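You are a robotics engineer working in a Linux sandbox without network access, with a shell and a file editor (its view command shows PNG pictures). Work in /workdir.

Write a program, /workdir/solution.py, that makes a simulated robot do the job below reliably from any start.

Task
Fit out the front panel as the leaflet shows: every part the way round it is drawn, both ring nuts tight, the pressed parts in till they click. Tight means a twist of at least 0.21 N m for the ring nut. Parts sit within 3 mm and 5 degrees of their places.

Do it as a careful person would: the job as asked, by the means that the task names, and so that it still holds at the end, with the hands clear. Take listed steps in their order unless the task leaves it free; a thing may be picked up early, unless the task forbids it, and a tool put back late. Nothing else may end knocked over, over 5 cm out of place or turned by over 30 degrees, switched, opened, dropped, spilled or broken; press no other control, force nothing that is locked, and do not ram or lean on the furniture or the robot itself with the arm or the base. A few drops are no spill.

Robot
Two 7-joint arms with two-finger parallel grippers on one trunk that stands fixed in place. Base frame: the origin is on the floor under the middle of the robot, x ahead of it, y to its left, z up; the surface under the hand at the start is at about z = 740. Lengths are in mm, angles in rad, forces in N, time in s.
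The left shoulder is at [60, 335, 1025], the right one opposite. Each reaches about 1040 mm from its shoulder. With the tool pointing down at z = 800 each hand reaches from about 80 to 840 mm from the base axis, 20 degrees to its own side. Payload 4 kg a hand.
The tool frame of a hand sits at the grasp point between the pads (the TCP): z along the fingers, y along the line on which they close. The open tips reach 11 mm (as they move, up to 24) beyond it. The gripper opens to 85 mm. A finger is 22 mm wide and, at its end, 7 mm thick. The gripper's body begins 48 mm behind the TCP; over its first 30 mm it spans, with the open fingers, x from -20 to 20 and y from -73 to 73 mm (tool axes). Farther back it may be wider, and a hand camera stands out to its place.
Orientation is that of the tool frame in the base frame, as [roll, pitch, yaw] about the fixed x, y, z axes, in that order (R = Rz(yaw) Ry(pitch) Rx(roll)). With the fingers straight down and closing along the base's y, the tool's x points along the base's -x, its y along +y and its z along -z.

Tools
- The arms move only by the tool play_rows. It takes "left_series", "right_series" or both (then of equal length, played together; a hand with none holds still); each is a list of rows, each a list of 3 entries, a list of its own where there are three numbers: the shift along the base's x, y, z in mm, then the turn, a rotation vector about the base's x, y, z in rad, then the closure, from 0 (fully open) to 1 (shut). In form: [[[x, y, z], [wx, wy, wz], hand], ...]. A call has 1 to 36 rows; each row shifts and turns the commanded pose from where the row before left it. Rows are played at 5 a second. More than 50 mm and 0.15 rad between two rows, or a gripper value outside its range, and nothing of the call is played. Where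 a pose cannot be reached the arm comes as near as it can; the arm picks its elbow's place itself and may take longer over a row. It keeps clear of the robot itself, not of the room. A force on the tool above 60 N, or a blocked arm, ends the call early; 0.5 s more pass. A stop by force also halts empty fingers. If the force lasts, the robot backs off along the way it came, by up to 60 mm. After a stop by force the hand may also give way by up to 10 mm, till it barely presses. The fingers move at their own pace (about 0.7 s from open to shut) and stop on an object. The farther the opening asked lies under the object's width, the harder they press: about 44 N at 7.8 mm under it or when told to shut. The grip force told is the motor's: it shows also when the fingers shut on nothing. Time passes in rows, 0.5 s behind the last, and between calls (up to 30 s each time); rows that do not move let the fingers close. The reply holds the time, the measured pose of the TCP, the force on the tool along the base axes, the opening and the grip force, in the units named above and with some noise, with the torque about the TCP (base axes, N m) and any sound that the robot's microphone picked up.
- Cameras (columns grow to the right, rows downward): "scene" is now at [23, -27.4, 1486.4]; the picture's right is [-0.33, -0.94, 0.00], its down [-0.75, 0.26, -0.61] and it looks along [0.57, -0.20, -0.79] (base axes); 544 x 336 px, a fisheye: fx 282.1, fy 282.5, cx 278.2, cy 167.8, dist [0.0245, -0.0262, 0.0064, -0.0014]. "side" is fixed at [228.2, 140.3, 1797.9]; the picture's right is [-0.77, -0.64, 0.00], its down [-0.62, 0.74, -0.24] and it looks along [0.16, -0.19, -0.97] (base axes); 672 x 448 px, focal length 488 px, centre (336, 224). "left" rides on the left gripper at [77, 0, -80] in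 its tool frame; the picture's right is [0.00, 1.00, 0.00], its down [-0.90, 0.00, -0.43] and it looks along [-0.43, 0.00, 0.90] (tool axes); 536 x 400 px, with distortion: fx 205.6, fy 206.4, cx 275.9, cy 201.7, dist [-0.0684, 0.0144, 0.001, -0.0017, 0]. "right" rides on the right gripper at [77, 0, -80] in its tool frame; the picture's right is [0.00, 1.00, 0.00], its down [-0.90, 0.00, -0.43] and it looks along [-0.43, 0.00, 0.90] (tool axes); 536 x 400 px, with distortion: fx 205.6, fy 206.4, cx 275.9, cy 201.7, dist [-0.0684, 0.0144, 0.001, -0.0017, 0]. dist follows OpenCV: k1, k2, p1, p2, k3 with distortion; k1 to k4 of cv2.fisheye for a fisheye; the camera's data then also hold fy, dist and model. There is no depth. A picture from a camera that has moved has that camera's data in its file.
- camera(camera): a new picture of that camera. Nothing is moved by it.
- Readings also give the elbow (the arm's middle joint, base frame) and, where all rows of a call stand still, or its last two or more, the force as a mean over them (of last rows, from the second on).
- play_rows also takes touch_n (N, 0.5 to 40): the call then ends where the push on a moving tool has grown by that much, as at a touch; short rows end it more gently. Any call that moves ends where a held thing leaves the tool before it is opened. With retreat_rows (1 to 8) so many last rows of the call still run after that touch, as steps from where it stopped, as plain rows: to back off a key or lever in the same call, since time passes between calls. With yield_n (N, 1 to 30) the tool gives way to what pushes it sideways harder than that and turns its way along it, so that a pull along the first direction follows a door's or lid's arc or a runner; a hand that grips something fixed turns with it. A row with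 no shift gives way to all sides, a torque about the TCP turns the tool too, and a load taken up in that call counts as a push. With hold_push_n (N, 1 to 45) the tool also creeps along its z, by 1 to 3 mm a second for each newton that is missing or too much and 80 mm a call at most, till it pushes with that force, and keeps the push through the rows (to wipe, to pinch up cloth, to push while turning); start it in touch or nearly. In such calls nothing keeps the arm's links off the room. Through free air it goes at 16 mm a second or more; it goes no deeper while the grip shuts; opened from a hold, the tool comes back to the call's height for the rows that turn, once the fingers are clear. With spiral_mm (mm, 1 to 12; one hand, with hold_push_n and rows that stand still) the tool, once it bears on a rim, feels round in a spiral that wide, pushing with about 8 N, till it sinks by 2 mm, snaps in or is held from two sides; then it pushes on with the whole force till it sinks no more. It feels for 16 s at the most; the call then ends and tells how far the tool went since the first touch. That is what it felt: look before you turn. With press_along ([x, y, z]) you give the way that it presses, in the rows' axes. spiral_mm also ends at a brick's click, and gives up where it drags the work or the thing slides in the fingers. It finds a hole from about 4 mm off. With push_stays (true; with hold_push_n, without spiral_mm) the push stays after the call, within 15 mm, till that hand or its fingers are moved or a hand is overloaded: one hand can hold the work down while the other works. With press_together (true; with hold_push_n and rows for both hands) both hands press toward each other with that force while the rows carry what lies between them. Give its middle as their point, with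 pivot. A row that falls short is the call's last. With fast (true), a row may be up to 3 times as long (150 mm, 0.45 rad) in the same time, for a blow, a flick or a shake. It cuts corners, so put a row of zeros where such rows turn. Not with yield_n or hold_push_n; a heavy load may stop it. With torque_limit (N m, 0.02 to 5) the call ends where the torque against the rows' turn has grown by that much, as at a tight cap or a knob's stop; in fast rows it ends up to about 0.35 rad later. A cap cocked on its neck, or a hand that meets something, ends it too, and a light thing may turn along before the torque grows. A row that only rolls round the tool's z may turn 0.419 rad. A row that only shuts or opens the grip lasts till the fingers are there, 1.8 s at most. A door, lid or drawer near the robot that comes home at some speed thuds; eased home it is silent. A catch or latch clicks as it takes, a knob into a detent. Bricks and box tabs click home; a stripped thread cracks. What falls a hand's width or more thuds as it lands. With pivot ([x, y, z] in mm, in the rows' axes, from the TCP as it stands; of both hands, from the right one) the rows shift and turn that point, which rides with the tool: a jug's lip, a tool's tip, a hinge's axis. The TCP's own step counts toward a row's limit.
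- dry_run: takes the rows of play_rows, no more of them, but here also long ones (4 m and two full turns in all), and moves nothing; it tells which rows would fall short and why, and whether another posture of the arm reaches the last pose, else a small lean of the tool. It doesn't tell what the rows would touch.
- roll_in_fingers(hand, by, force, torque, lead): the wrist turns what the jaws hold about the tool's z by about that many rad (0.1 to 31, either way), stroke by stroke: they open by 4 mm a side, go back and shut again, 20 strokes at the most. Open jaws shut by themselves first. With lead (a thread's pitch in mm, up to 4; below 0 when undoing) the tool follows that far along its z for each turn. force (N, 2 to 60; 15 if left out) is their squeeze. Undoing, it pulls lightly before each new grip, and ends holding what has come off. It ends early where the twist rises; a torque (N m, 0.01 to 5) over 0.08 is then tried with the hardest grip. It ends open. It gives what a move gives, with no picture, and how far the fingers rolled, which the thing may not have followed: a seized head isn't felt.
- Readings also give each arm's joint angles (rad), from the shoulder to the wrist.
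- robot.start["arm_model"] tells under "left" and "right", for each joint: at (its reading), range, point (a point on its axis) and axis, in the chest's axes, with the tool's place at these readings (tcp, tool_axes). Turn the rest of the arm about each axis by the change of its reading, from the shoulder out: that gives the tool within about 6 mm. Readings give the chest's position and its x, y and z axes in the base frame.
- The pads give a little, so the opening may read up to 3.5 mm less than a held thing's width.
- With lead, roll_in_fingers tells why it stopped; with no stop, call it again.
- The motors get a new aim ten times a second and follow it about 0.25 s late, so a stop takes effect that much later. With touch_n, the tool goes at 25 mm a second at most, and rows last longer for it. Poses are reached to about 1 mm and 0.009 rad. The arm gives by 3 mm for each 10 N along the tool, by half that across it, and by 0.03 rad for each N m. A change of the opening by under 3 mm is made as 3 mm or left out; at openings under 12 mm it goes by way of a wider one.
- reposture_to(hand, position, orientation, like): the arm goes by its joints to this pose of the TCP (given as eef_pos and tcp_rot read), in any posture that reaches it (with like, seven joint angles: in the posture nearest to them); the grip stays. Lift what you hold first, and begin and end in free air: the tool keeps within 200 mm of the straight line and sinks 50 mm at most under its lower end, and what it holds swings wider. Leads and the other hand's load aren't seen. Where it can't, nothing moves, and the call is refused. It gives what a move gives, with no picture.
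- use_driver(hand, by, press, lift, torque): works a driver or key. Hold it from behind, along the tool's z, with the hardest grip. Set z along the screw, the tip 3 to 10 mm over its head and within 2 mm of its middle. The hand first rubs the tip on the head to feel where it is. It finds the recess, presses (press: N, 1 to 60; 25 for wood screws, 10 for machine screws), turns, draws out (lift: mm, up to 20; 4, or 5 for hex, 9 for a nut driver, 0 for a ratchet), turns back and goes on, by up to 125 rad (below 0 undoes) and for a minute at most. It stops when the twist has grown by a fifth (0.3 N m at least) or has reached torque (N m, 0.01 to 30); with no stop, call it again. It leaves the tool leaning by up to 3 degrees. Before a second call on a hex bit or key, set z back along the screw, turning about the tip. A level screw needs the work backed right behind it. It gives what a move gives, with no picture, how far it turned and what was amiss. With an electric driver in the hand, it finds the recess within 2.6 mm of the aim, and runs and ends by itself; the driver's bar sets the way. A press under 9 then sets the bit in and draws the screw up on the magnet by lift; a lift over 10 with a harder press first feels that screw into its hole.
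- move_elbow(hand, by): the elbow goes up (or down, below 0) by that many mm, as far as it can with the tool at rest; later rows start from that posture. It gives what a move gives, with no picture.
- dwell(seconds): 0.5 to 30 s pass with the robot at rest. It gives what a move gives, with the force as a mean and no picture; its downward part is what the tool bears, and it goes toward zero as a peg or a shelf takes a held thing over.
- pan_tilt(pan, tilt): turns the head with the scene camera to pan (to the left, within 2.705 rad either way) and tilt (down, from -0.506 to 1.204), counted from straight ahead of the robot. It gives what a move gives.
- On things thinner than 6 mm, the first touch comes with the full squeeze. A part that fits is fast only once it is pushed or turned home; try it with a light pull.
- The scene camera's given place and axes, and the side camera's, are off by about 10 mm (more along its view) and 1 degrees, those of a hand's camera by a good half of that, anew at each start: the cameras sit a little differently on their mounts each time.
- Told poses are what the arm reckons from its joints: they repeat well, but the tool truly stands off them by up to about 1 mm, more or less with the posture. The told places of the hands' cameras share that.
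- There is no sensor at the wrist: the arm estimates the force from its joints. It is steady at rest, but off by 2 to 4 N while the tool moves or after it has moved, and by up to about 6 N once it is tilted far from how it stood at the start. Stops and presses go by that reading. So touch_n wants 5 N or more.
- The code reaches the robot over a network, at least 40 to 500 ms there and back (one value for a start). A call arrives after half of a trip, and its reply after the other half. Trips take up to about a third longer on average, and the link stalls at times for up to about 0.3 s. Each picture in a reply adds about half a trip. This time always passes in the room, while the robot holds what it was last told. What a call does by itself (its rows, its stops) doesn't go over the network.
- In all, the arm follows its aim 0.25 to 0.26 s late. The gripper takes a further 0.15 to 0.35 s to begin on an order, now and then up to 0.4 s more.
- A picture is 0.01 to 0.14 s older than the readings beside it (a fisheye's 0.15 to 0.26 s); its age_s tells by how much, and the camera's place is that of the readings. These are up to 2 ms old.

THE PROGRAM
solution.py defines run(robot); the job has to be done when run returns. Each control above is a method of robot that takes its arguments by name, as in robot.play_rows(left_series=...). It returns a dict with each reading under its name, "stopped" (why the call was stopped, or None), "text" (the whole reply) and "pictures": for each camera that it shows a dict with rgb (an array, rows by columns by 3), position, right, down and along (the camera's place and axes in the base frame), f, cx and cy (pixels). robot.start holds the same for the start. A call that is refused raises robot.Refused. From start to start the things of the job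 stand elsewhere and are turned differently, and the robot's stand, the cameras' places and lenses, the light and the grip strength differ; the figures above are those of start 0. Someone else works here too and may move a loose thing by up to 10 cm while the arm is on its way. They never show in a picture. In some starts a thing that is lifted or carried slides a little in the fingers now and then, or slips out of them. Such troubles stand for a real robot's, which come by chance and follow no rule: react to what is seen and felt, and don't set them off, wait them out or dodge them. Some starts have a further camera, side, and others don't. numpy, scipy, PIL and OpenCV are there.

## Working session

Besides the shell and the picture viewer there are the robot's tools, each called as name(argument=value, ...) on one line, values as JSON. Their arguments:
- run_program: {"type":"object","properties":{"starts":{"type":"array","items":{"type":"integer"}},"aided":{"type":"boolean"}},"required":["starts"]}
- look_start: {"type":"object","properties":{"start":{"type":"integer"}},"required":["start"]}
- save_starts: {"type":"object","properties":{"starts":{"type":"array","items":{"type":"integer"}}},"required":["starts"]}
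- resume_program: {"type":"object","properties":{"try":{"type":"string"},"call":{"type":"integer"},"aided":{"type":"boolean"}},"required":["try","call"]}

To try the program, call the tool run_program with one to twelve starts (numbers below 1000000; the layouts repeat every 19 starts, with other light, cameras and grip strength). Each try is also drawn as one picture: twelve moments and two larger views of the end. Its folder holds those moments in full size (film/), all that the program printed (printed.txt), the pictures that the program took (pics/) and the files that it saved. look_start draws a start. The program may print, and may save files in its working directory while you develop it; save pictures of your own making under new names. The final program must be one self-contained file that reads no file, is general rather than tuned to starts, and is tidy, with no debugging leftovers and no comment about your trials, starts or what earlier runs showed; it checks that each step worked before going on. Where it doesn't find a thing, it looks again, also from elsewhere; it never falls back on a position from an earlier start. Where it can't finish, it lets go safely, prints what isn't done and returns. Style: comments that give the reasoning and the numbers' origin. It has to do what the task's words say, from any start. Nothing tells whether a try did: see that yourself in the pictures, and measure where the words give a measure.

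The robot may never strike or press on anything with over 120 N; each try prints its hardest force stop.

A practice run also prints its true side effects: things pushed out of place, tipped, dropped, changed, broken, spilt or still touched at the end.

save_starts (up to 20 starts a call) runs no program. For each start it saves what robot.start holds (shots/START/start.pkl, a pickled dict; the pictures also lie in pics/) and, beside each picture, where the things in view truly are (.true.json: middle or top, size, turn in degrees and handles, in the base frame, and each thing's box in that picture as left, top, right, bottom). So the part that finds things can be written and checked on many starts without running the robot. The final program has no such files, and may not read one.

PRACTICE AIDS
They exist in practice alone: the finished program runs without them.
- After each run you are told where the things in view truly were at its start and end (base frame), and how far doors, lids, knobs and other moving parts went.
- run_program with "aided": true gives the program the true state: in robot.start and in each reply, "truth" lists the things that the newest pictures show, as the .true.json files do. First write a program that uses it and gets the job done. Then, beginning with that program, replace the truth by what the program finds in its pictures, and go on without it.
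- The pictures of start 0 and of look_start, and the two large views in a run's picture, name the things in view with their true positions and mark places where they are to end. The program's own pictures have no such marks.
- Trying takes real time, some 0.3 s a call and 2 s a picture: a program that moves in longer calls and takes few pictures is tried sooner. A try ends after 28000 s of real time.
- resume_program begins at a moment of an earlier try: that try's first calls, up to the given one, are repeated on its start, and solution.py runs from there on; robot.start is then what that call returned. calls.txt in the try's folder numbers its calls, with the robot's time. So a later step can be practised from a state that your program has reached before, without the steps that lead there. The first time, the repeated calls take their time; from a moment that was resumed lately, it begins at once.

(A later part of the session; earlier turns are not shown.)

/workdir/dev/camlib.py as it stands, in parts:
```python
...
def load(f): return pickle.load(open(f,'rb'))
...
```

```bash
cd /workdir; ls; ls dev runs; cat dev/base.py dev/log.py dev/camlib.py dev/kin.py
```

```text
dev
pics
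runs
shots
solution.py
start0
up.py
v
dev:
ba.py
ba0.pkl
base.py
camlib.py
kin.py
log.py
t1.py
t2.py
t3.py
t4.py

runs:
002_start8
003_start0
004_start0
005_start0
import numpy as np, pickle, cv2
from scipy.spatial.transform import Rotation as Rot
DOWN=np.array([[-1,0,0],[0,1,0],[0,0,-1.]])
def Rz(a): return Rot.from_rotvec([0,0,a]).as_matrix()
def Ry(a): return Rot.from_rotvec([0,a,0]).as_matrix()
def Rx(a): return Rot.from_rotvec([a,0,0]).as_matrix()
CAM=np.array([77,0,-80.])
class X:
    def __init__(s,robot):
        s.r=robot; s.last=robot.start; s.g={'left':0,'right':0}; s.n=0
    def pose(s,h):
        return np.array(s.last[h+'_eef_pos'],float), Rot.from_euler('xyz',s.last[h+'_tcp_rot']).as_matrix()
    def take(s,rep):
        s.last=dict(s.last); s.last.update(rep); return rep
    def play(s,h,rows,**k):
        rep=s.take(s.r.play_rows(**{h+'_series':rows},**k))
        return rep
    def move(s,h,p=None,R=None,g=None,step=40,rot=0.14,**k):
        p0,R0=s.pose(h)
        p=p0 if p is None else np.array(p,float); R=R0 if R is None else R
        if g is not None: s.g[h]=g
        w=Rot.from_matrix(R@R0.T).as_rotvec(); d=p-p0
        n=int(max(1,np.ceil(np.linalg.norm(d)/step),np.ceil(np.linalg.norm(w)/rot)))
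        rows=[[(d/n).tolist(),(w/n).tolist(),s.g[h]]]*n
        while rows:
            rep=s.play(h,rows[:36],**k); rows=rows[36:]
            if rep['stopped']: print('stopped',rep['stopped']); break
        return rep
    def snap(s,c,name):
        rep=s.take(s.r.camera(camera=c))
        d={k:v for k,v in s.last.items() if k!='pictures'}; d['pic']=rep['pictures'][c]; d['hand']=c
        pickle.dump(d,open(name+'.pkl','wb'))
        cv2.imwrite(name+'.png',rep['pictures'][c]['rgb'][:,:,::-1])
        return rep['pictures'][c]
import pickle as _pk, time as _time
class Logged:
    def __init__(s,robot):
        s._r=robot; s.start=robot.start; s.Refused=robot.Refused; s._f=open('log.pkl','wb'); s._n=0
        _pk.dump(('start',{},robot.start),s._f); s._f.flush()
    def __getattr__(s,name):
        def call(**k):
            try: rep=getattr(s._r,name)(**k)
            except s._r.Refused as e:
                print('REFUSED',name,e); raise
            s._n+=1
            _pk.dump((name,k,rep),s._f); s._f.flush()
            return rep
        return call
import numpy as np, cv2, pickle, glob
from scipy.spatial.transform import Rotation as Rot
def axes(p):
    M=np.array([p['right'],p['down'],p['along']],float).T
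    u,_,v=np.linalg.svd(M); return u@v
class Cam:
    def __init__(s,p,corr=np.zeros(6)):
        s.p=p; s.rgb=p['rgb']; s.R0=axes(p); s.t0=np.array(p['position'],float); s.set(corr)
        s.f=np.array([p['f'],p.get('fy',p['f'])]); s.c=np.array([p['cx'],p['cy']]); s.d=np.array(p.get('dist',np.zeros(5))); s.model=p.get('model','radial')
    def set(s,corr):
        s.R=s.R0@Rot.from_rotvec(corr[3:6]).as_matrix(); s.t=s.t0+s.R0@corr[:3]
    def proj(s,X):
        q=(np.asarray(X,float)-s.t)@s.R
        x=q[...,0]/q[...,2]; y=q[...,1]/q[...,2]; r2=x*x+y*y
        if s.model=='fisheye':
            r=np.sqrt(r2)+1e-12; th=np.arctan(r); k=s.d; g=th*(1+k[0]*th**2+k[1]*th**4+k[2]*th**6+k[3]*th**8)/r
            u,v=x*g,y*g
        else:
            k1,k2,p1,p2,k3=s.d; g=1+r2*(k1+r2*(k2+r2*k3))
            u=x*g+2*p1*x*y+p2*(r2+2*x*x); v=y*g+p1*(r2+2*y*y)+2*p2*x*y
        return np.stack([u,v],-1)*s.f+s.c
    def ray(s,uv):
        K=np.array([[s.f[0],0,s.c[0]],[0,s.f[1],s.c[1]],[0,0,1]]); uv=np.asarray(uv,float).reshape(-1,1,2)
        n=cv2.fisheye.undistortPoints(uv,K,s.d) if s.model=='fisheye' else cv2.undistortPointsIter(uv,K,s.d,None,None,(3,50,1e-9))
        n=n.reshape(-1,2); return np.c_[n,np.ones(len(n))]@s.R.T
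    def hit(s,uv,z):
        d=s.ray(uv); return s.t+d*((z-s.t[2])/d[:,2])[:,None]
    def ortho(s,c,hx,hy,z,ppm):
        xs=c[0]+hx-(np.arange(int(2*hx*ppm))+.5)/ppm; ys=c[1]+hy-(np.arange(int(2*hy*ppm))+.5)/ppm
        X=np.stack(np.broadcast_arrays(xs[:,None],ys[None,:],z),-1)
        uv=s.proj(X).astype('f4'); return cv2.remap(s.rgb,uv[...,0],uv[...,1],cv2.INTER_CUBIC)
def load(f): return pickle.load(open(f,'rb'))
def save(f,rgb): cv2.imwrite(f,np.ascontiguousarray(rgb[:,:,::-1]))
def readlog(run):
    f=open(run+'/log.pkl','rb'); out=[]
    while True:
        try: out.append(pickle.load(f))
        except EOFError: return out
import numpy as np
from scipy.spatial.transform import Rotation as Rot
def rotv(w):
    a=np.linalg.norm(w)
    if a<1e-12: return np.eye(3)
    x,y,z=np.asarray(w)/a; K=np.array([[0,-z,y],[z,0,-x],[-y,x,0]])
    return np.eye(3)+np.sin(a)*K+(1-np.cos(a))*K@K
class Kin:
    def __init__(s,start,h):
        m=start['arm_model'][h]; A=np.array(start['chest axes']).T; o=np.array(start['chest position'])
        s.at=np.array(m['at']); s.lo,s.hi=np.array(m['range']).T
        s.pt=np.array(m['point'])@A.T+o; s.ax=np.array(m['axis'])@A.T; s.ax/=np.linalg.norm(s.ax,axis=1)[:,None]
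        s.tcp=A@m['tcp']+o; s.R=Rot.from_matrix(A@np.array(m['tool_axes']).T).as_matrix()
    def fk(s,q):
        R=np.eye(3); t=np.zeros(3); P=[];A=[]
        for i in range(7):
            P.append(R@s.pt[i]+t); A.append(R@s.ax[i])
            Q=rotv(s.ax[i]*(q[i]-s.at[i])); t=t+R@(s.pt[i]-Q@s.pt[i]); R=R@Q
        return R@s.tcp+t,R@s.R,np.array(P),np.array(A)
    def step(s,q,p,R,W=np.ones(7),n=3,lam=1e-2):
        for _ in range(n):
            t,Q,P,A=s.fk(q)
            J=np.vstack([np.cross(A,t-P).T/1000,A.T])*W
            e=np.r_[(p-t)/1000,Rot.from_matrix(R@Q.T).as_rotvec()]
            q=q+W*(J.T@np.linalg.solve(J@J.T+lam**2*np.eye(6),e))
        return q
```

```bash
cd /workdir; cat dev/ba.py dev/t2.py up.py; ls shots/0 shots/0/pics; cat shots/0/pics/000_scene.true.json | head -c 5000
```

```text
import sys; sys.path.insert(0,'dev')
from camlib import *
from scipy.optimize import least_squares
from scipy.ndimage import map_coordinates, gaussian_filter1d
fs=sorted(glob.glob('runs/004_start0/cal_*.pkl'))[:18]
D=[load(f) for f in fs]; C=[Cam(d['pic']) for d in D]
P=np.array([498,-60,783.])
# geometry: rects (cx,cy,hx,hy), circles
G0=np.array([0,0,110,70, -10,0,22,52, 80,21,13,22.5, 42,0,9.5,6.5, 80,-25,4, 80,-50,4.])
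def edges(G):
    X=[];N=[];I=[]
    for k in range(4):
        cx,cy,hx,hy=G[4*k:4*k+4]; h0=G0[4*k+2:4*k+4]; s=1 if k==0 else -1
        for sg in(1,-1):
            for a in np.linspace(-1,1,int(h0[1]/1.5))*(1-2.5/h0[1]):
                if k==0 and (abs(a*70)<16 or abs(a*70)>48): continue
                X.append([cx+sg*hx,cy+a*hy,0]);N.append([sg*s,0,0]);I.append(k)
            for a in np.linspace(-1,1,int(h0[0]/1.5))*(1-2.5/h0[0]):
                if k==0 and (abs(a*110)<9 or abs(a*110)>88): continue
                X.append([cx+a*hx,cy+sg*hy,0]);N.append([0,sg*s,0]);I.append(k)
    for k in range(2):
        cx,cy,r=G[16+3*k:19+3*k]
        for a in np.arange(12)*np.pi/6:
            X.append([cx+r*np.cos(a),cy+r*np.sin(a),0]);N.append([-np.cos(a),-np.sin(a),0]);I.append(4+k)
    return np.array(X)+P,np.array(N,float),np.array(I)
def measure(c,X,N,rng):
    uv=c.proj(X); T=np.cross(N,[0,0,1]); t=c.proj(X+T*.5)-uv; n=np.c_[-t[:,1],t[:,0]]; n/=np.linalg.norm(n,axis=1)[:,None]
    n*=np.sign(np.sum(n*(c.proj(X+N*.5)-uv),1))[:,None]
    s=np.arange(-rng-2,rng+2.01,.25)
    im=c.rgb.astype(float)[...,2]
    pr=0
    for o in(-1,0,1):
        q=uv[:,None]+n[:,None]*s[None,:,None]+o*np.c_[-n[:,1],n[:,0]][:,None]
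        pr=pr+map_coordinates(im,[q[...,1],q[...,0]],order=1,cval=np.nan)/3
    g=-gaussian_filter1d(pr,2.5,axis=1,order=1)*4
    ok=np.isfinite(g).all(1); g=np.nan_to_num(g)
    i=np.argmax(g[:,8:-8],1)+8; k=np.arange(len(i)); a,b,cc=g[k,i-1],g[k,i],g[k,i+1]
    off=s[i]+.25*.5*(a-cc)/(a-2*b+cc-1e-9)
    ok&=(b>6)&(pr[k,np.maximum(i-8,0)]>95)&(abs(off)<rng)
    return uv+n*off[:,None],n,ok
G=G0.copy()
he=np.zeros(6)
# per-picture poses first
corr=[np.zeros(6) for _ in C]
for rng in(12,8,5,3,2):
    X,N,I=edges(G); M=[]
    for c in C: c.set(he); M.append(measure(c,X,N,rng))
    def f(p):
        r=[]
        for c,(q,n,ok) in zip(C,M):
            c.set(p); r.append(np.sum((c.proj(X)-q)*n,1)[ok])
        return np.concatenate(r)
    r=least_squares(f,he,loss='cauchy',f_scale=rng/3,x_scale=[1,1,1,.005,.005,.005]); he=r.x; print(np.round(he,4),np.median(abs(r.fun)))
corr=np.tile(he,(len(C),1))
for it in range(4):
    X,N,I=edges(G); M=[]
    for c,k in zip(C,corr): c.set(k); M.append(measure(c,X,N,2.5))
    def f(p):
        GG=np.r_[G0[:4],p[:18]]; X,_,_=edges(GG); r=[]
        for c,(q,n,ok),k in zip(C,M,p[19:].reshape(-1,6)):
            c.set(k); r.append((np.sum((c.proj(X)-q)*n,1)+p[18])[ok])
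        return np.concatenate(r)
    r=least_squares(f,np.r_[G[4:],0,corr.ravel()],loss='cauchy',f_scale=.3,x_scale=np.r_[np.ones(19),np.tile([1,1,1,.005,.005,.005],len(C))],max_nfev=12)
    G[4:]=r.x[:18]; corr=r.x[19:].reshape(-1,6); print(np.round(G,2),r.x[18],np.median(abs(r.fun)))
np.set_printoptions(suppress=True,precision=2,linewidth=150)
out=[]
for d,c,k in zip(D,C,corr):
    c.set(k); R=Rot.from_euler('xyz',d['left_tcp_rot']).as_matrix()
    t=R.T@(c.t-d['left_eef_pos']); out.append((c.t,c.R))
    print(k[:3],k[3:]*1000,'| in tool',t,Rot.from_matrix(R.T@c.R).as_euler('zxy')*1000,'told',R.T@(c.t0-d['left_eef_pos']))
pickle.dump(out,open('dev/ba0.pkl','wb'))
import sys; sys.path.insert(0,'dev')
from camlib import *
corr={'left':np.array([-6.0,7.35,0.72,-0.0118,-0.0051,0.0139]),'right':np.zeros(6)}
r='runs/005_start0/'
def sheet(items,out):
    rows=[]
    for nm,c,half,n in items:
        row=[]
        for k in range(4):
            if k>=n: row.append(np.zeros((400,400,3),'u1')); continue
            d=load(r+f'{nm}_{k}.pkl'); cam=Cam(d['pic'],corr[d['hand']])
            # virtual pinhole looking at the part
            z=np.array(c)-cam.t; dist=np.linalg.norm(z); z/=dist
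            x=np.cross(z,[0,0,1.]); x/=np.linalg.norm(x); y=np.cross(z,x)
            g=np.linspace(-half,half,400)
            X=np.array(c)+g[None,:,None]*x+g[:,None,None]*y
            uv=cam.proj(X).astype('f4'); im=cv2.remap(cam.rgb,uv[...,0],uv[...,1],cv2.INTER_CUBIC)
            row.append(np.clip(255*(im/255.)**.7,0,255).astype('u1'))
        rows.append(np.hstack(row))
    save(out,np.vstack(rows))
sheet([('cap',[351,38,763],20,4),('glamp',[435,311,746],22,4),('switch',[514,215,762],25,4)],'v/a.png')
sheet([('meter',[345,145,768],35,4),('louvre',[574,99,765],70,4),('knob',[457,47,763],20,4)],'v/b.png')
sheet([('ylamp',[547,-160,761],30,3),('white',[583,-205,759],30,3),('dknob',[553,-411,748],30,3),('nut',[503,-345,760],30,3)],'v/c.png')
import sys,cv2
# up.py in out scale [x0 y0 x1 y1] [rot]
a=sys.argv
im=cv2.imread(a[1]); s=float(a[3])
if len(a)>=8:
    x0,y0,x1,y1=map(int,a[4:8]); im=im[y0:y1,x0:x1]
im=cv2.resize(im,None,fx=s,fy=s,interpolation=cv2.INTER_CUBIC)
if a[-1]=='rot': im=im[::-1,::-1]
cv2.imwrite(a[2],im)
shots/0:
pics
start.pkl

shots/0/pics:
000_left.json
000_left.png
000_left.true.json
000_right.json
000_right.png
000_right.true.json
000_scene.json
000_scene.png
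000_scene.true.json
000_side.json
000_side.png
000_side.true.json
{"time_s": 0.0, "things": [{"name": "black insulating ring", "centre": [420.0, -222.0, 759.0], "size": [30.0, 30.0, 9.0], "yaw": 2.0, "tilt": 0, "foot_top_z": [755.0, 764.0], "box": [288, 194, 299, 204]}, {"name": "red insulating ring", "centre": [416.0, -282.0, 759.0], "size": [30.0, 30.0, 9.0], "yaw": 170.0, "tilt": 0, "foot_top_z": [755.0, 764.0], "box": [308, 190, 318, 200]}, {"name": "vent louvre", "centre": [574.0, 99.0, 765.0], "size": [116.0, 56.0, 20.0], "yaw": -73.0, "tilt": 0, "foot_top_z": [755.0, 775.0], "box": [159, 167, 199, 199]}, {"name": "current meter", "centre": [345.0, 145.0, 768.0], "size": [48.0, 29.0, 27.0], "yaw": 104.0, "tilt": 0, "foot_top_z": [755.0, 782.0], "box": [161, 243, 183, 264]}, {"name": "rocker switch", "centre": [514.0, 215.0, 762.0], "size": [15.0, 21.0, 27.0], "yaw": -132.0, "tilt": 85, "foot_top_z": [754.0, 771.0], "box": [140, 202, 151, 212]}, {"name": "green lamp", "centre": [435.0, 311.0, 746.0], "size": [13.0, 13.0, 28.0], "yaw": -137.0, "tilt": 90, "foot_top_z": [740.0, 753.0]}, {"name": "yellow lamp", "centre": [547.0, -160.0, 761.0], "size": [13.0, 13.0, 28.0], "yaw": -4.0, "tilt": 90, "foot_top_z": [755.0, 768.0]}, {"name": "dust cap", "centre": [351.0, 38.0, 763.0], "size": [16.0, 16.0, 21.0], "yaw": -108.0, "tilt": 90, "foot_top_z": [755.0, 771.0]}, {"name": "dust cap", "centre": [385.0, 274.0, 748.0], "size": [16.0, 16.0, 21.0], "yaw": 86.0, "tilt": 90, "foot_top_z": [740.0, 756.0]}, {"name": "white scale ring", "centre": [583.0, -205.0, 759.0], "size": [32.0, 32.0, 8.0], "yaw": -90.0, "tilt": 0, "foot_top_z": [755.0, 763.0], "box": [267, 155, 277, 164]}, {"name": "blue scale ring", "centre": [568.0, -294.0, 759.0], "size": [32.0, 32.0, 8.0], "yaw": 149.0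, "tilt": 0, "foot_top_z": [755.0, 763.0], "box": [294, 151, 304, 160]}, {"name": "pointer knob", "centre": [553.0, -411.0, 748.0], "size": [20.0, 20.0, 17.0], "yaw": -43.0, "tilt": 180, "foot_top_z": [740.0, 757.0]}, {"name": "pointer knob", "centre": [457.0, 47.0, 763.0], "size": [20.0, 20.0, 17.0], "yaw": -61.0, "tilt": 0, "foot_top_z": [755.0, 772.0], "box": [197, 207, 205, 216]}, {"name": "ring nut", "centre": [423.0, -345.0, 760.0], "size": [28.0, 28.0, 10.0], "yaw": -90.0, "tilt": 0, "foot_top_z": [755.0, 765.0], "box": [326, 183, 336, 192]}, {"name": "ring nut", "centre": [503.0, -345.0, 760.0], "size": [28.0, 28.0, 10.0], "yaw": -90.0, "tilt": 0, "foot_top_z": [755.0, 765.0], "box": [317, 163, 326, 172]}, {"name": "panel plate", "centre": [498.0, -60.0, 783.0], "size": [140.0, 220.0, 40.0], "yaw": -90.0, "tilt": 0, "foot_top_z": [763.0, 803.0], "box": [204, 154, 267, 227]}]}
```

View /workdir/start0/pics/000_side.png

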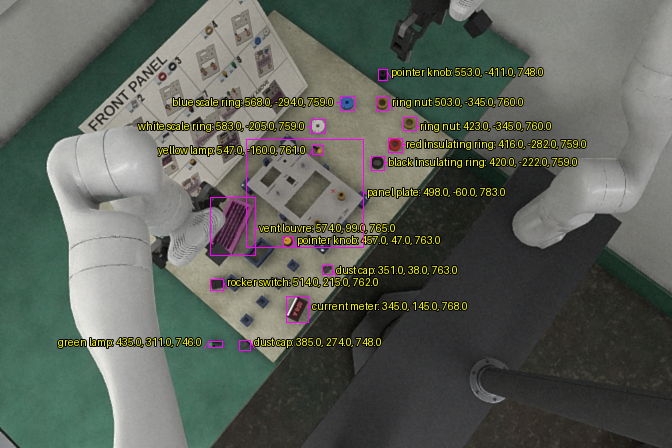

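View /workdir/start0/pics/000_left.png

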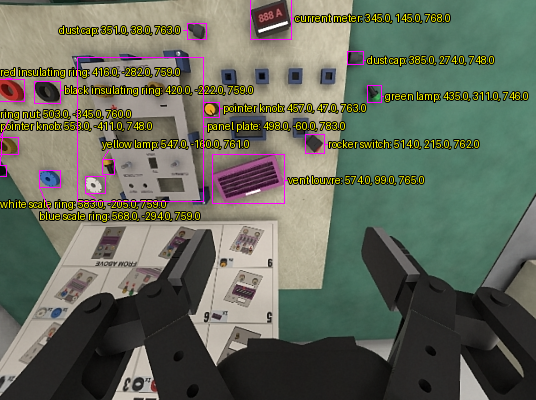

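```bash
cd /workdir; ls -t v | head -50; ls runs/004_start0 runs/005_start0 runs/003_start0 | head -150; which gcc g++ cc clang; python -c "import numba" ; python --version; nproc; free -g
```

```text
c.png
b.png
a.png
runs/003_start0:
calls.txt
film
film.png
leaf_0_-150.pkl
leaf_0_-150.png
leaf_0_-50.pkl
leaf_0_-50.png
leaf_0_150.pkl
leaf_0_150.png
leaf_0_50.pkl
leaf_0_50.png
leaf_1_-150.pkl
leaf_1_-150.png
leaf_1_-50.pkl
leaf_1_-50.png
leaf_1_150.pkl
leaf_1_150.png
leaf_1_50.pkl
leaf_1_50.png
leaf_2_-150.pkl
leaf_2_-150.png
leaf_2_-50.pkl
leaf_2_-50.png
leaf_2_150.pkl
leaf_2_150.png
leaf_2_50.pkl
leaf_2_50.png
pics
plate_0.pkl
plate_0.png
plate_1.pkl
plate_1.png
plate_2.pkl
plate_2.png
plate_3.pkl
plate_3.png
plate_4.pkl
plate_4.png
printed.txt
solution.py

runs/004_start0:
cal_00.pkl
cal_00.png
cal_01.pkl
cal_01.png
cal_02.pkl
cal_02.png
cal_03.pkl
cal_03.png
cal_04.pkl
cal_04.png
cal_05.pkl
cal_05.png
cal_06.pkl
cal_06.png
cal_07.pkl
cal_07.png
cal_08.pkl
cal_08.png
cal_09.pkl
cal_09.png
cal_10.pkl
cal_10.png
cal_11.pkl
cal_11.png
cal_12.pkl
cal_12.png
cal_13.pkl
cal_13.png
cal_14.pkl
cal_14.png
cal_15.pkl
cal_15.png
cal_16.pkl
cal_16.png
cal_17.pkl
cal_17.png
cal_18.pkl
cal_18.png
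cal_19.pkl
cal_19.png
cal_20.pkl
cal_20.png
cal_21.pkl
cal_21.png
calls.txt
film
film.png
grip_0.15.pkl
grip_0.15.png
grip_0.3.pkl
grip_0.3.png
grip_0.45.pkl
grip_0.45.png
grip_0.6.pkl
grip_0.6.png
grip_0.75.pkl
grip_0.75.png
grip_0.85.pkl
grip_0.85.png
grip_0.pkl
grip_0.png
grip_1.pkl
grip_1.png
other.pkl
other.png
pics
printed.txt
solution.py

runs/005_start0:
black_0.pkl
black_0.png
black_1.pkl
black_1.png
black_2.pkl
black_2.png
blue_0.pkl
blue_0.png
blue_1.pkl
blue_1.png
blue_2.pkl
blue_2.png
calls.txt
cap_0.pkl
cap_0.png
cap_1.pkl
cap_1.png
cap_2.pkl
cap_2.png
cap_3.pkl
cap_3.png
dknob_0.pkl
dknob_0.png
dknob_1.pkl
dknob_1.png
dknob_2.pkl
dknob_2.png
film
film.png
glamp_0.pkl
glamp_0.png
glamp_1.pkl
glamp_1.png
glamp_2.pkl
glamp_2.png
glamp_3.pkl
glamp_3.png
Python 3.13.15
2
               total        used        free      shared  buff/cache   available
Mem:               3           0           3           0           0           3
Swap:              0           0           0which: no gcc in (/usr/local/sbin:/usr/local/bin:/usr/sbin:/usr/bin:/sbin:/bin)
which: no g++ in (/usr/local/sbin:/usr/local/bin:/usr/sbin:/usr/bin:/sbin:/bin)
which: no cc in (/usr/local/sbin:/usr/local/bin:/usr/sbin:/usr/bin:/sbin:/bin)
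which: no clang in (/usr/local/sbin:/usr/local/bin:/usr/sbin:/usr/bin:/sbin:/bin)
Traceback (most recent call last):
  File "<string>", line 1, in <module>
    import numba
ModuleNotFoundError: No module named 'numba'
```

View /workdir/v/a.png

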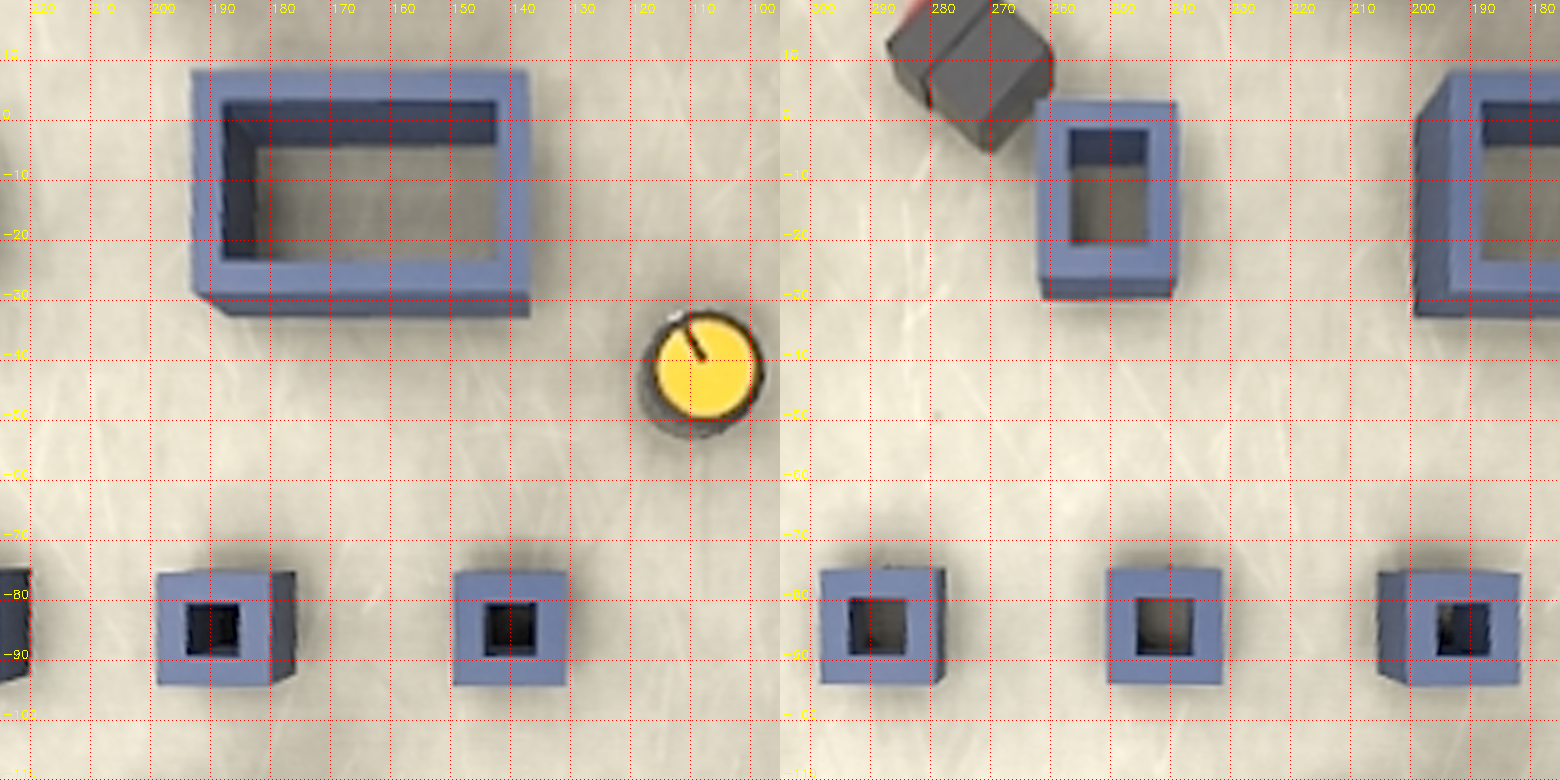

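View /workdir/v/b.png

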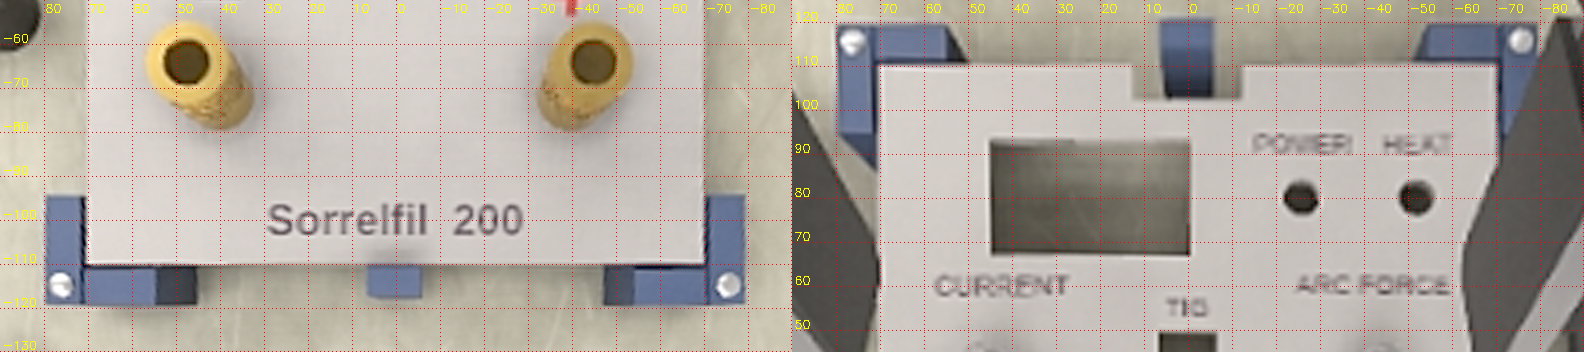

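View /workdir/v/c.png

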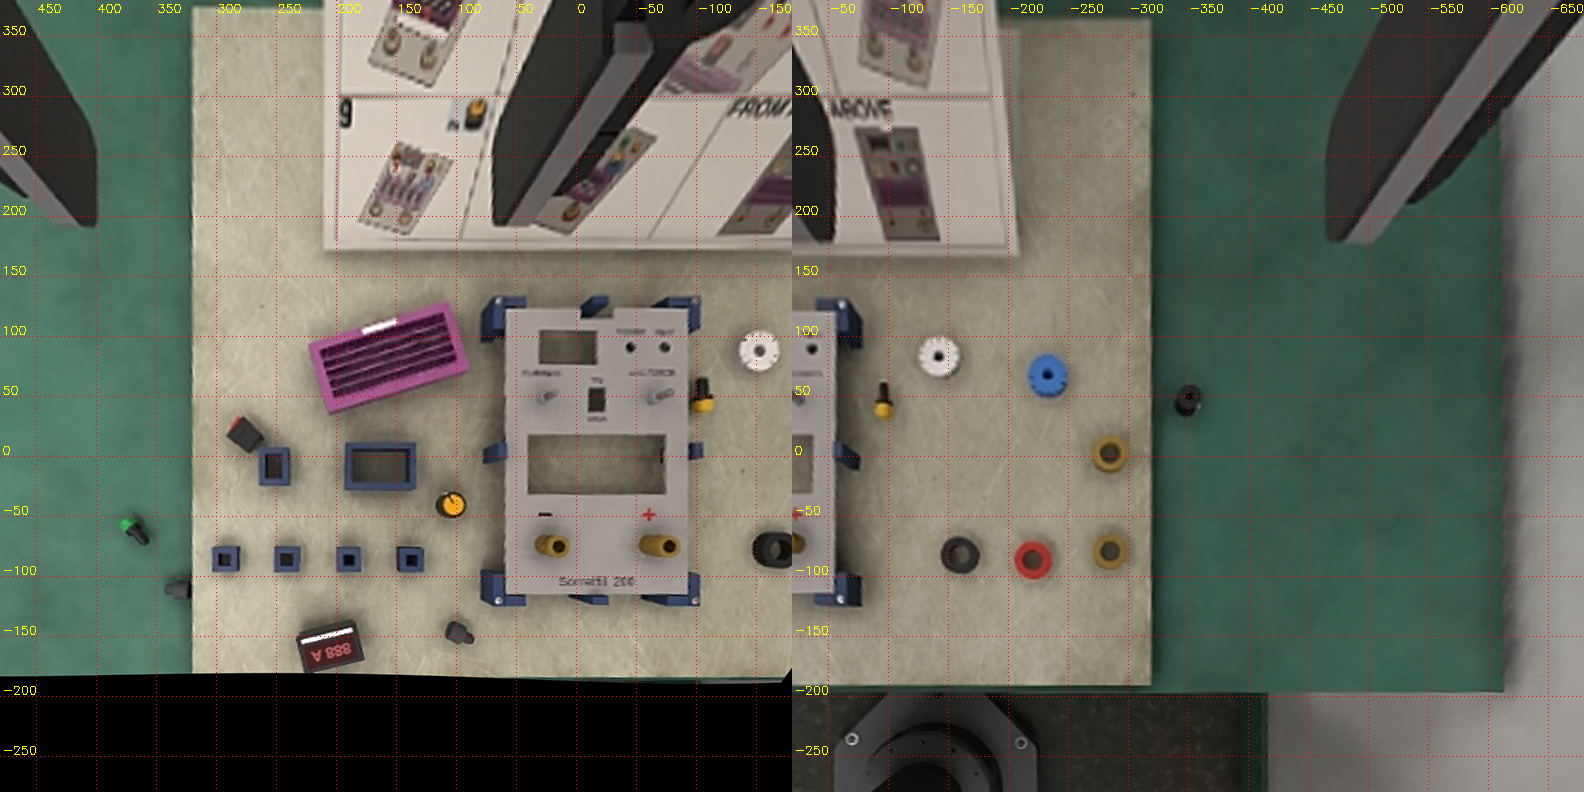

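```bash
cd /workdir; python dev/t2.py && echo ok
```

```text
ok
```

```bash
cd /workdir; python - <<'E'
import json,glob,numpy as np
for s in range(19):
    T={}
    for f in sorted(glob.glob(f'shots/{s}/pics/*.true.json')):
        for t in json.load(open(f))['things']:
            T[(t['name'],tuple(t['centre']))]=t
    P=[t for t in T.values() if t['name']=='panel plate'][0]['centre']
    print(s,P,len(T))
    print('   ',' | '.join(f"{t['name'].replace('insulating ring','ir').replace('pointer ','').replace('current ','').replace('rocker ','').replace('dust ','').replace('vent ','').replace('scale ring','sr').replace('ring nut','nut')} {t['centre'][0]-P[0]:.0f},{t['centre'][1]-P[1]:.0f},{t['centre'][2]:.0f} y{t['yaw']:.0f} t{t['tilt']}" for t in T.values() if t['name']!='panel plate'))
E
```

```text
0 [498.0, -60.0, 783.0] 16
    black ir -78,-162,759 y2 t0 | red ir -82,-222,759 y170 t0 | louvre 76,159,765 y-73 t0 | meter -153,205,768 y104 t0 | switch 16,275,762 y-132 t85 | green lamp -63,371,746 y-137 t90 | yellow lamp 49,-100,761 y-4 t90 | cap -147,98,763 y-108 t90 | cap -113,334,748 y86 t90 | white sr 85,-145,759 y-90 t0 | blue sr 70,-234,759 y149 t0 | knob 55,-351,748 y-43 t180 | knob -41,107,763 y-61 t0 | nut -75,-285,760 y-90 t0 | nut 5,-285,760 y-90 t0
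1 [498.0, 40.0, 783.0] 16
    black ir -75,-145,759 y-90 t0 | red ir -75,-215,759 y-90 t0 | louvre 76,222,765 y88 t0 | meter 13,353,754 y-179 t84 | switch -43,189,762 y155 t85 | green lamp -128,338,746 y48 t90 | yellow lamp -35,-125,761 y51 t90 | cap -112,345,748 y147 t90 | cap -171,6,763 y-18 t90 | white sr 69,-155,759 y163 t0 | blue sr 73,-228,759 y-4 t0 | knob -112,-151,763 y-89 t0 | knob -87,-98,763 y70 t0 | nut -75,-285,760 y-90 t0 | nut 5,-285,760 y-90 t0
2 [398.0, 90.0, 783.0] 16
    black ir -75,-145,759 y-90 t0 | red ir -75,-215,759 y-90 t0 | louvre 101,228,765 y-77 t0 | meter 6,341,761 y73 t25 | switch 18,220,762 y-135 t85 | green lamp -91,263,761 y138 t90 | yellow lamp -147,48,761 y16 t90 | cap 10,98,763 y-128 t90 | cap -153,258,763 y49 t90 | white sr 85,-145,759 y-90 t0 | blue sr 102,-200,759 y155 t0 | knob 47,-271,763 y84 t0 | knob -162,-37,763 y-70 t0 | nut -75,-285,760 y-90 t0 | nut 5,-285,760 y-90 t0
3 [448.0, 90.0, 783.0] 16
    black ir -75,-145,759 y-90 t0 | red ir -75,-215,759 y-90 t0 | louvre 61,265,765 y-102 t0 | meter -10,165,770 y-90 t0 | switch 36,130,762 y38 t85 | green lamp -32,318,761 y122 t90 | yellow lamp -153,306,761 y-53 t90 | cap 30,95,763 y-75 t90 | cap -78,343,748 y47 t90 | white sr 85,-145,759 y-90 t0 | blue sr 78,-199,759 y-100 t0 | knob -119,-370,748 y-11 t0 | knob -122,-179,763 y155 t0 | nut -75,-285,760 y-90 t0 | nut 5,-285,760 y-90 t0
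4 [548.0, 40.0, 783.0] 16
    black ir -75,-145,759 y-90 t0 | red ir -75,-215,759 y-90 t0 | louvre 80,298,765 y108 t0 | meter 40,134,768 y148 t0 | switch -44,236,762 y-173 t85 | green lamp -13,115,761 y-85 t90 | yellow lamp -148,305,761 y-145 t90 | cap 34,200,763 y40 t90 | cap -165,134,763 y11 t90 | white sr 85,-145,759 y-90 t0 | blue sr 85,-215,759 y-90 t0 | knob -148,-182,763 y33 t0 | knob -32,-380,748 y151 t0 | nut -75,-285,760 y-90 t0 | nut 5,-285,760 y-90 t0
5 [448.0, 90.0, 783.0] 16
    black ir -60,-163,759 y88 t0 | red ir -75,-215,759 y-90 t0 | louvre 77,190,765 y-90 t0 | meter -37,110,768 y-133 t0 | switch -162,159,762 y-56 t85 | green lamp -22,292,761 y-159 t90 | yellow lamp -68,334,746 y-144 t90 | cap 24,256,763 y-71 t90 | cap -168,335,748 y-71 t90 | white sr 85,-145,759 y-90 t0 | blue sr 85,-215,759 y-90 t0 | knob 116,-290,763 y-179 t0 | knob -160,-256,763 y13 t0 | nut -58,-303,760 y77 t0 | nut 5,-285,760 y-90 t0
6 [448.0, -110.0, 783.0] 16
    black ir -83,-157,759 y87 t0 | red ir -75,-215,759 y-90 t0 | louvre 61,308,765 y-120 t0 | meter -41,355,753 y83 t0 | switch -154,355,747 y82 t85 | green lamp 29,-113,761 y14 t90 | yellow lamp -3,123,761 y-143 t90 | cap -139,-26,763 y-52 t90 | cap -104,108,763 y-98 t90 | white sr 85,-145,759 y-90 t0 | blue sr 68,-231,759 y-126 t0 | knob 25,-374,748 y131 t0 | knob -147,33,763 y-18 t0 | nut -75,-285,760 y-90 t0 | nut 5,-285,760 y-90 t0
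7 [448.0, -60.0, 783.0] 16
    black ir -73,-162,759 y47 t0 | red ir -75,-215,759 y-90 t0 | louvre 102,166,765 y89 t0 | meter -96,350,754 y156 t84 | switch -3,223,762 y11 t85 | green lamp -16,337,746 y177 t90 | yellow lamp -137,55,761 y-98 t90 | cap -158,173,763 y-170 t90 | cap -113,139,763 y-179 t90 | white sr 72,-157,759 y167 t0 | blue sr 85,-215,759 y-90 t0 | knob -155,-71,763 y-125 t0 | knob -129,-169,763 y-128 t0 | nut -75,-285,760 y-90 t0 | nut -10,-275,760 y35 t0
8 [548.0, -10.0, 783.0] 16
    black ir -75,-145,759 y-90 t0 | red ir -75,-215,759 y-90 t0 | louvre 67,147,765 y107 t0 | meter -135,337,762 y65 t24 | switch -32,339,752 y106 t170 | green lamp -153,33,761 y-163 t90 | yellow lamp -5,-110,761 y-12 t90 | cap 22,331,751 y140 t180 | cap -161,77,763 y140 t90 | white sr 85,-145,759 y-90 t0 | blue sr 105,-222,759 y100 t0 | knob -149,-257,763 y34 t0 | knob 36,-350,748 y167 t0 | nut -75,-297,760 y-134 t0 | nut 19,-303,760 y-176 t0
9 [448.0, 40.0, 783.0] 16
    black ir -73,-159,759 y-102 t0 | red ir -75,-215,759 y-90 t0 | louvre 67,317,765 y-7 t0 | meter -91,368,753 y-29 t0 | switch -129,282,762 y12 t85 | green lamp -166,-172,761 y-23 t90 | yellow lamp -157,348,746 y15 t90 | cap 34,175,763 y-4 t90 | cap -183,198,763 y-172 t90 | white sr 85,-145,759 y-90 t0 | blue sr 85,-215,759 y-90 t0 | knob 43,125,763 y-174 t0 | knob -42,-357,748 y141 t0 | nut -81,-300,760 y-45 t0 | nut 5,-285,760 y-90 t0
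10 [448.0, 40.0, 783.0] 16
    black ir -75,-145,759 y-90 t0 | red ir -75,-215,759 y-90 t0 | louvre 68,264,765 y89 t0 | meter -137,257,768 y-155 t0 | switch 9,275,762 y-37 t85 | green lamp -31,-137,761 y140 t90 | yellow lamp -138,338,746 y-41 t90 | cap -59,379,748 y-79 t90 | cap -56,305,763 y110 t90 | white sr 76,-149,759 y85 t0 | blue sr 87,-203,759 y138 t0 | knob -165,-162,763 y101 t0 | knob 153,-254,763 y-137 t0 | nut -75,-285,760 y-90 t0 | nut 5,-285,760 y-90 t0
11 [498.0, -10.0, 783.0] 16
    black ir -63,-163,759 y72 t0 | red ir -65,-226,759 y165 t0 | louvre 79,260,765 y81 t0 | meter -127,365,753 y-140 t0 | switch -70,353,747 y84 t85 | green lamp -166,123,761 y159 t90 | yellow lamp -29,102,761 y27 t90 | cap 11,234,763 y-173 t90 | cap -31,352,748 y19 t90 | white sr 85,-145,759 y-90 t0 | blue sr 85,-215,759 y-90 t0 | knob -167,-58,763 y-56 t0 | knob -150,-215,763 y34 t0 | nut -75,-285,760 y-90 t0 | nut 31,-282,760 y-120 t0
12 [448.0, 90.0, 783.0] 16
    black ir -75,-145,759 y-90 t0 | red ir -75,-215,759 y-90 t0 | louvre 113,187,765 y78 t0 | meter -78,338,761 y87 t26 | switch -168,39,762 y-145 t85 | green lamp -54,106,761 y-107 t90 | yellow lamp -141,85,761 y-75 t90 | cap -132,334,748 y96 t90 | cap -115,167,763 y-12 t90 | white sr 88,-127,759 y77 t0 | blue sr 106,-228,759 y-146 t0 | knob 120,-349,748 y-44 t180 | knob -115,-297,763 y-175 t0 | nut -75,-285,760 y-90 t0 | nut 5,-285,760 y-90 t0
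13 [498.0, -10.0, 783.0] 16
    black ir -75,-145,759 y-90 t0 | red ir -75,-215,759 y-90 t0 | louvre 111,183,765 y-109 t0 | meter -10,342,761 y-77 t22 | switch -156,62,762 y170 t85 | green lamp -103,-99,761 y75 t90 | yellow lamp 39,278,761 y105 t90 | cap -157,271,763 y-39 t90 | cap -79,336,748 y106 t90 | white sr 67,-127,759 y-56 t0 | blue sr 85,-215,759 y-90 t0 | knob -147,-52,763 y-51 t0 | knob -170,-113,763 y57 t0 | nut -75,-285,760 y-90 t0 | nut 5,-285,760 y-90 t0
14 [498.0, -110.0, 783.0] 16
    black ir -75,-145,759 y-90 t0 | red ir -75,-215,759 y-90 t0 | louvre 109,283,765 y174 t0 | meter -18,347,753 y-108 t0 | switch -124,253,762 y-136 t85 | green lamp -74,260,761 y-34 t90 | yellow lamp -141,-40,761 y-127 t90 | cap -163,338,748 y-108 t90 | cap -176,189,763 y-47 t90 | white sr 67,-145,759 y-120 t0 | blue sr 85,-215,759 y-90 t0 | knob -163,-84,763 y136 t0 | knob -116,-124,763 y149 t0 | nut -88,-270,760 y51 t0 | nut 5,-285,760 y-90 t0
15 [398.0, 90.0, 783.0] 16
    black ir -75,-145,759 y-90 t0 | red ir -58,-228,759 y158 t0 | louvre 81,269,765 y-152 t0 | meter -153,-76,768 y108 t0 | switch -27,299,762 y48 t85 | green lamp -176,164,761 y-128 t90 | yellow lamp -185,-6,761 y-91 t90 | cap -169,110,763 y-49 t90 | cap -137,185,763 y121 t90 | white sr 85,-145,759 y-90 t0 | blue sr 85,-215,759 y-90 t0 | knob -135,-298,763 y44 t0 | knob 72,-263,763 y166 t0 | nut -75,-285,760 y-90 t0 | nut 5,-285,760 y-90 t0
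16 [398.0, 90.0, 783.0] 16
    black ir -75,-145,759 y-90 t0 | red ir -75,-215,759 y-90 t0 | louvre 91,268,765 y-119 t0 | meter 38,156,768 y-73 t0 | switch -142,137,762 y80 t85 | green lamp -4,227,761 y-12 t90 | yellow lamp -111,138,761 y-2 t90 | cap -137,15,763 y-132 t90 | cap -131,360,748 y91 t90 | white sr 85,-145,759 y-90 t0 | blue sr 85,-215,759 y-90 t0 | knob -132,-128,763 y-2 t0 | knob 121,-264,763 y100 t0 | nut -75,-285,760 y-90 t0 | nut 23,-271,760 y-104 t0
17 [548.0, -10.0, 783.0] 16
    black ir -73,-158,759 y71 t0 | red ir -75,-215,759 y-90 t0 | louvre 90,226,765 y5 t0 | meter -144,314,768 y82 t0 | switch -73,374,747 y50 t85 | green lamp -33,335,746 y156 t90 | yellow lamp -139,91,761 y9 t90 | cap 37,312,763 y81 t90 | cap 41,139,763 y126 t90 | white sr 85,-145,759 y-90 t0 | blue sr 85,-215,759 y-90 t0 | knob -120,-112,763 y28 t0 | knob 130,-247,763 y-21 t0 | nut -84,-299,760 y-64 t0 | nut -3,-304,760 y43 t0Traceback (most recent call last):
  File "<stdin>", line 7, in <module>
IndexError: list index out of range
```

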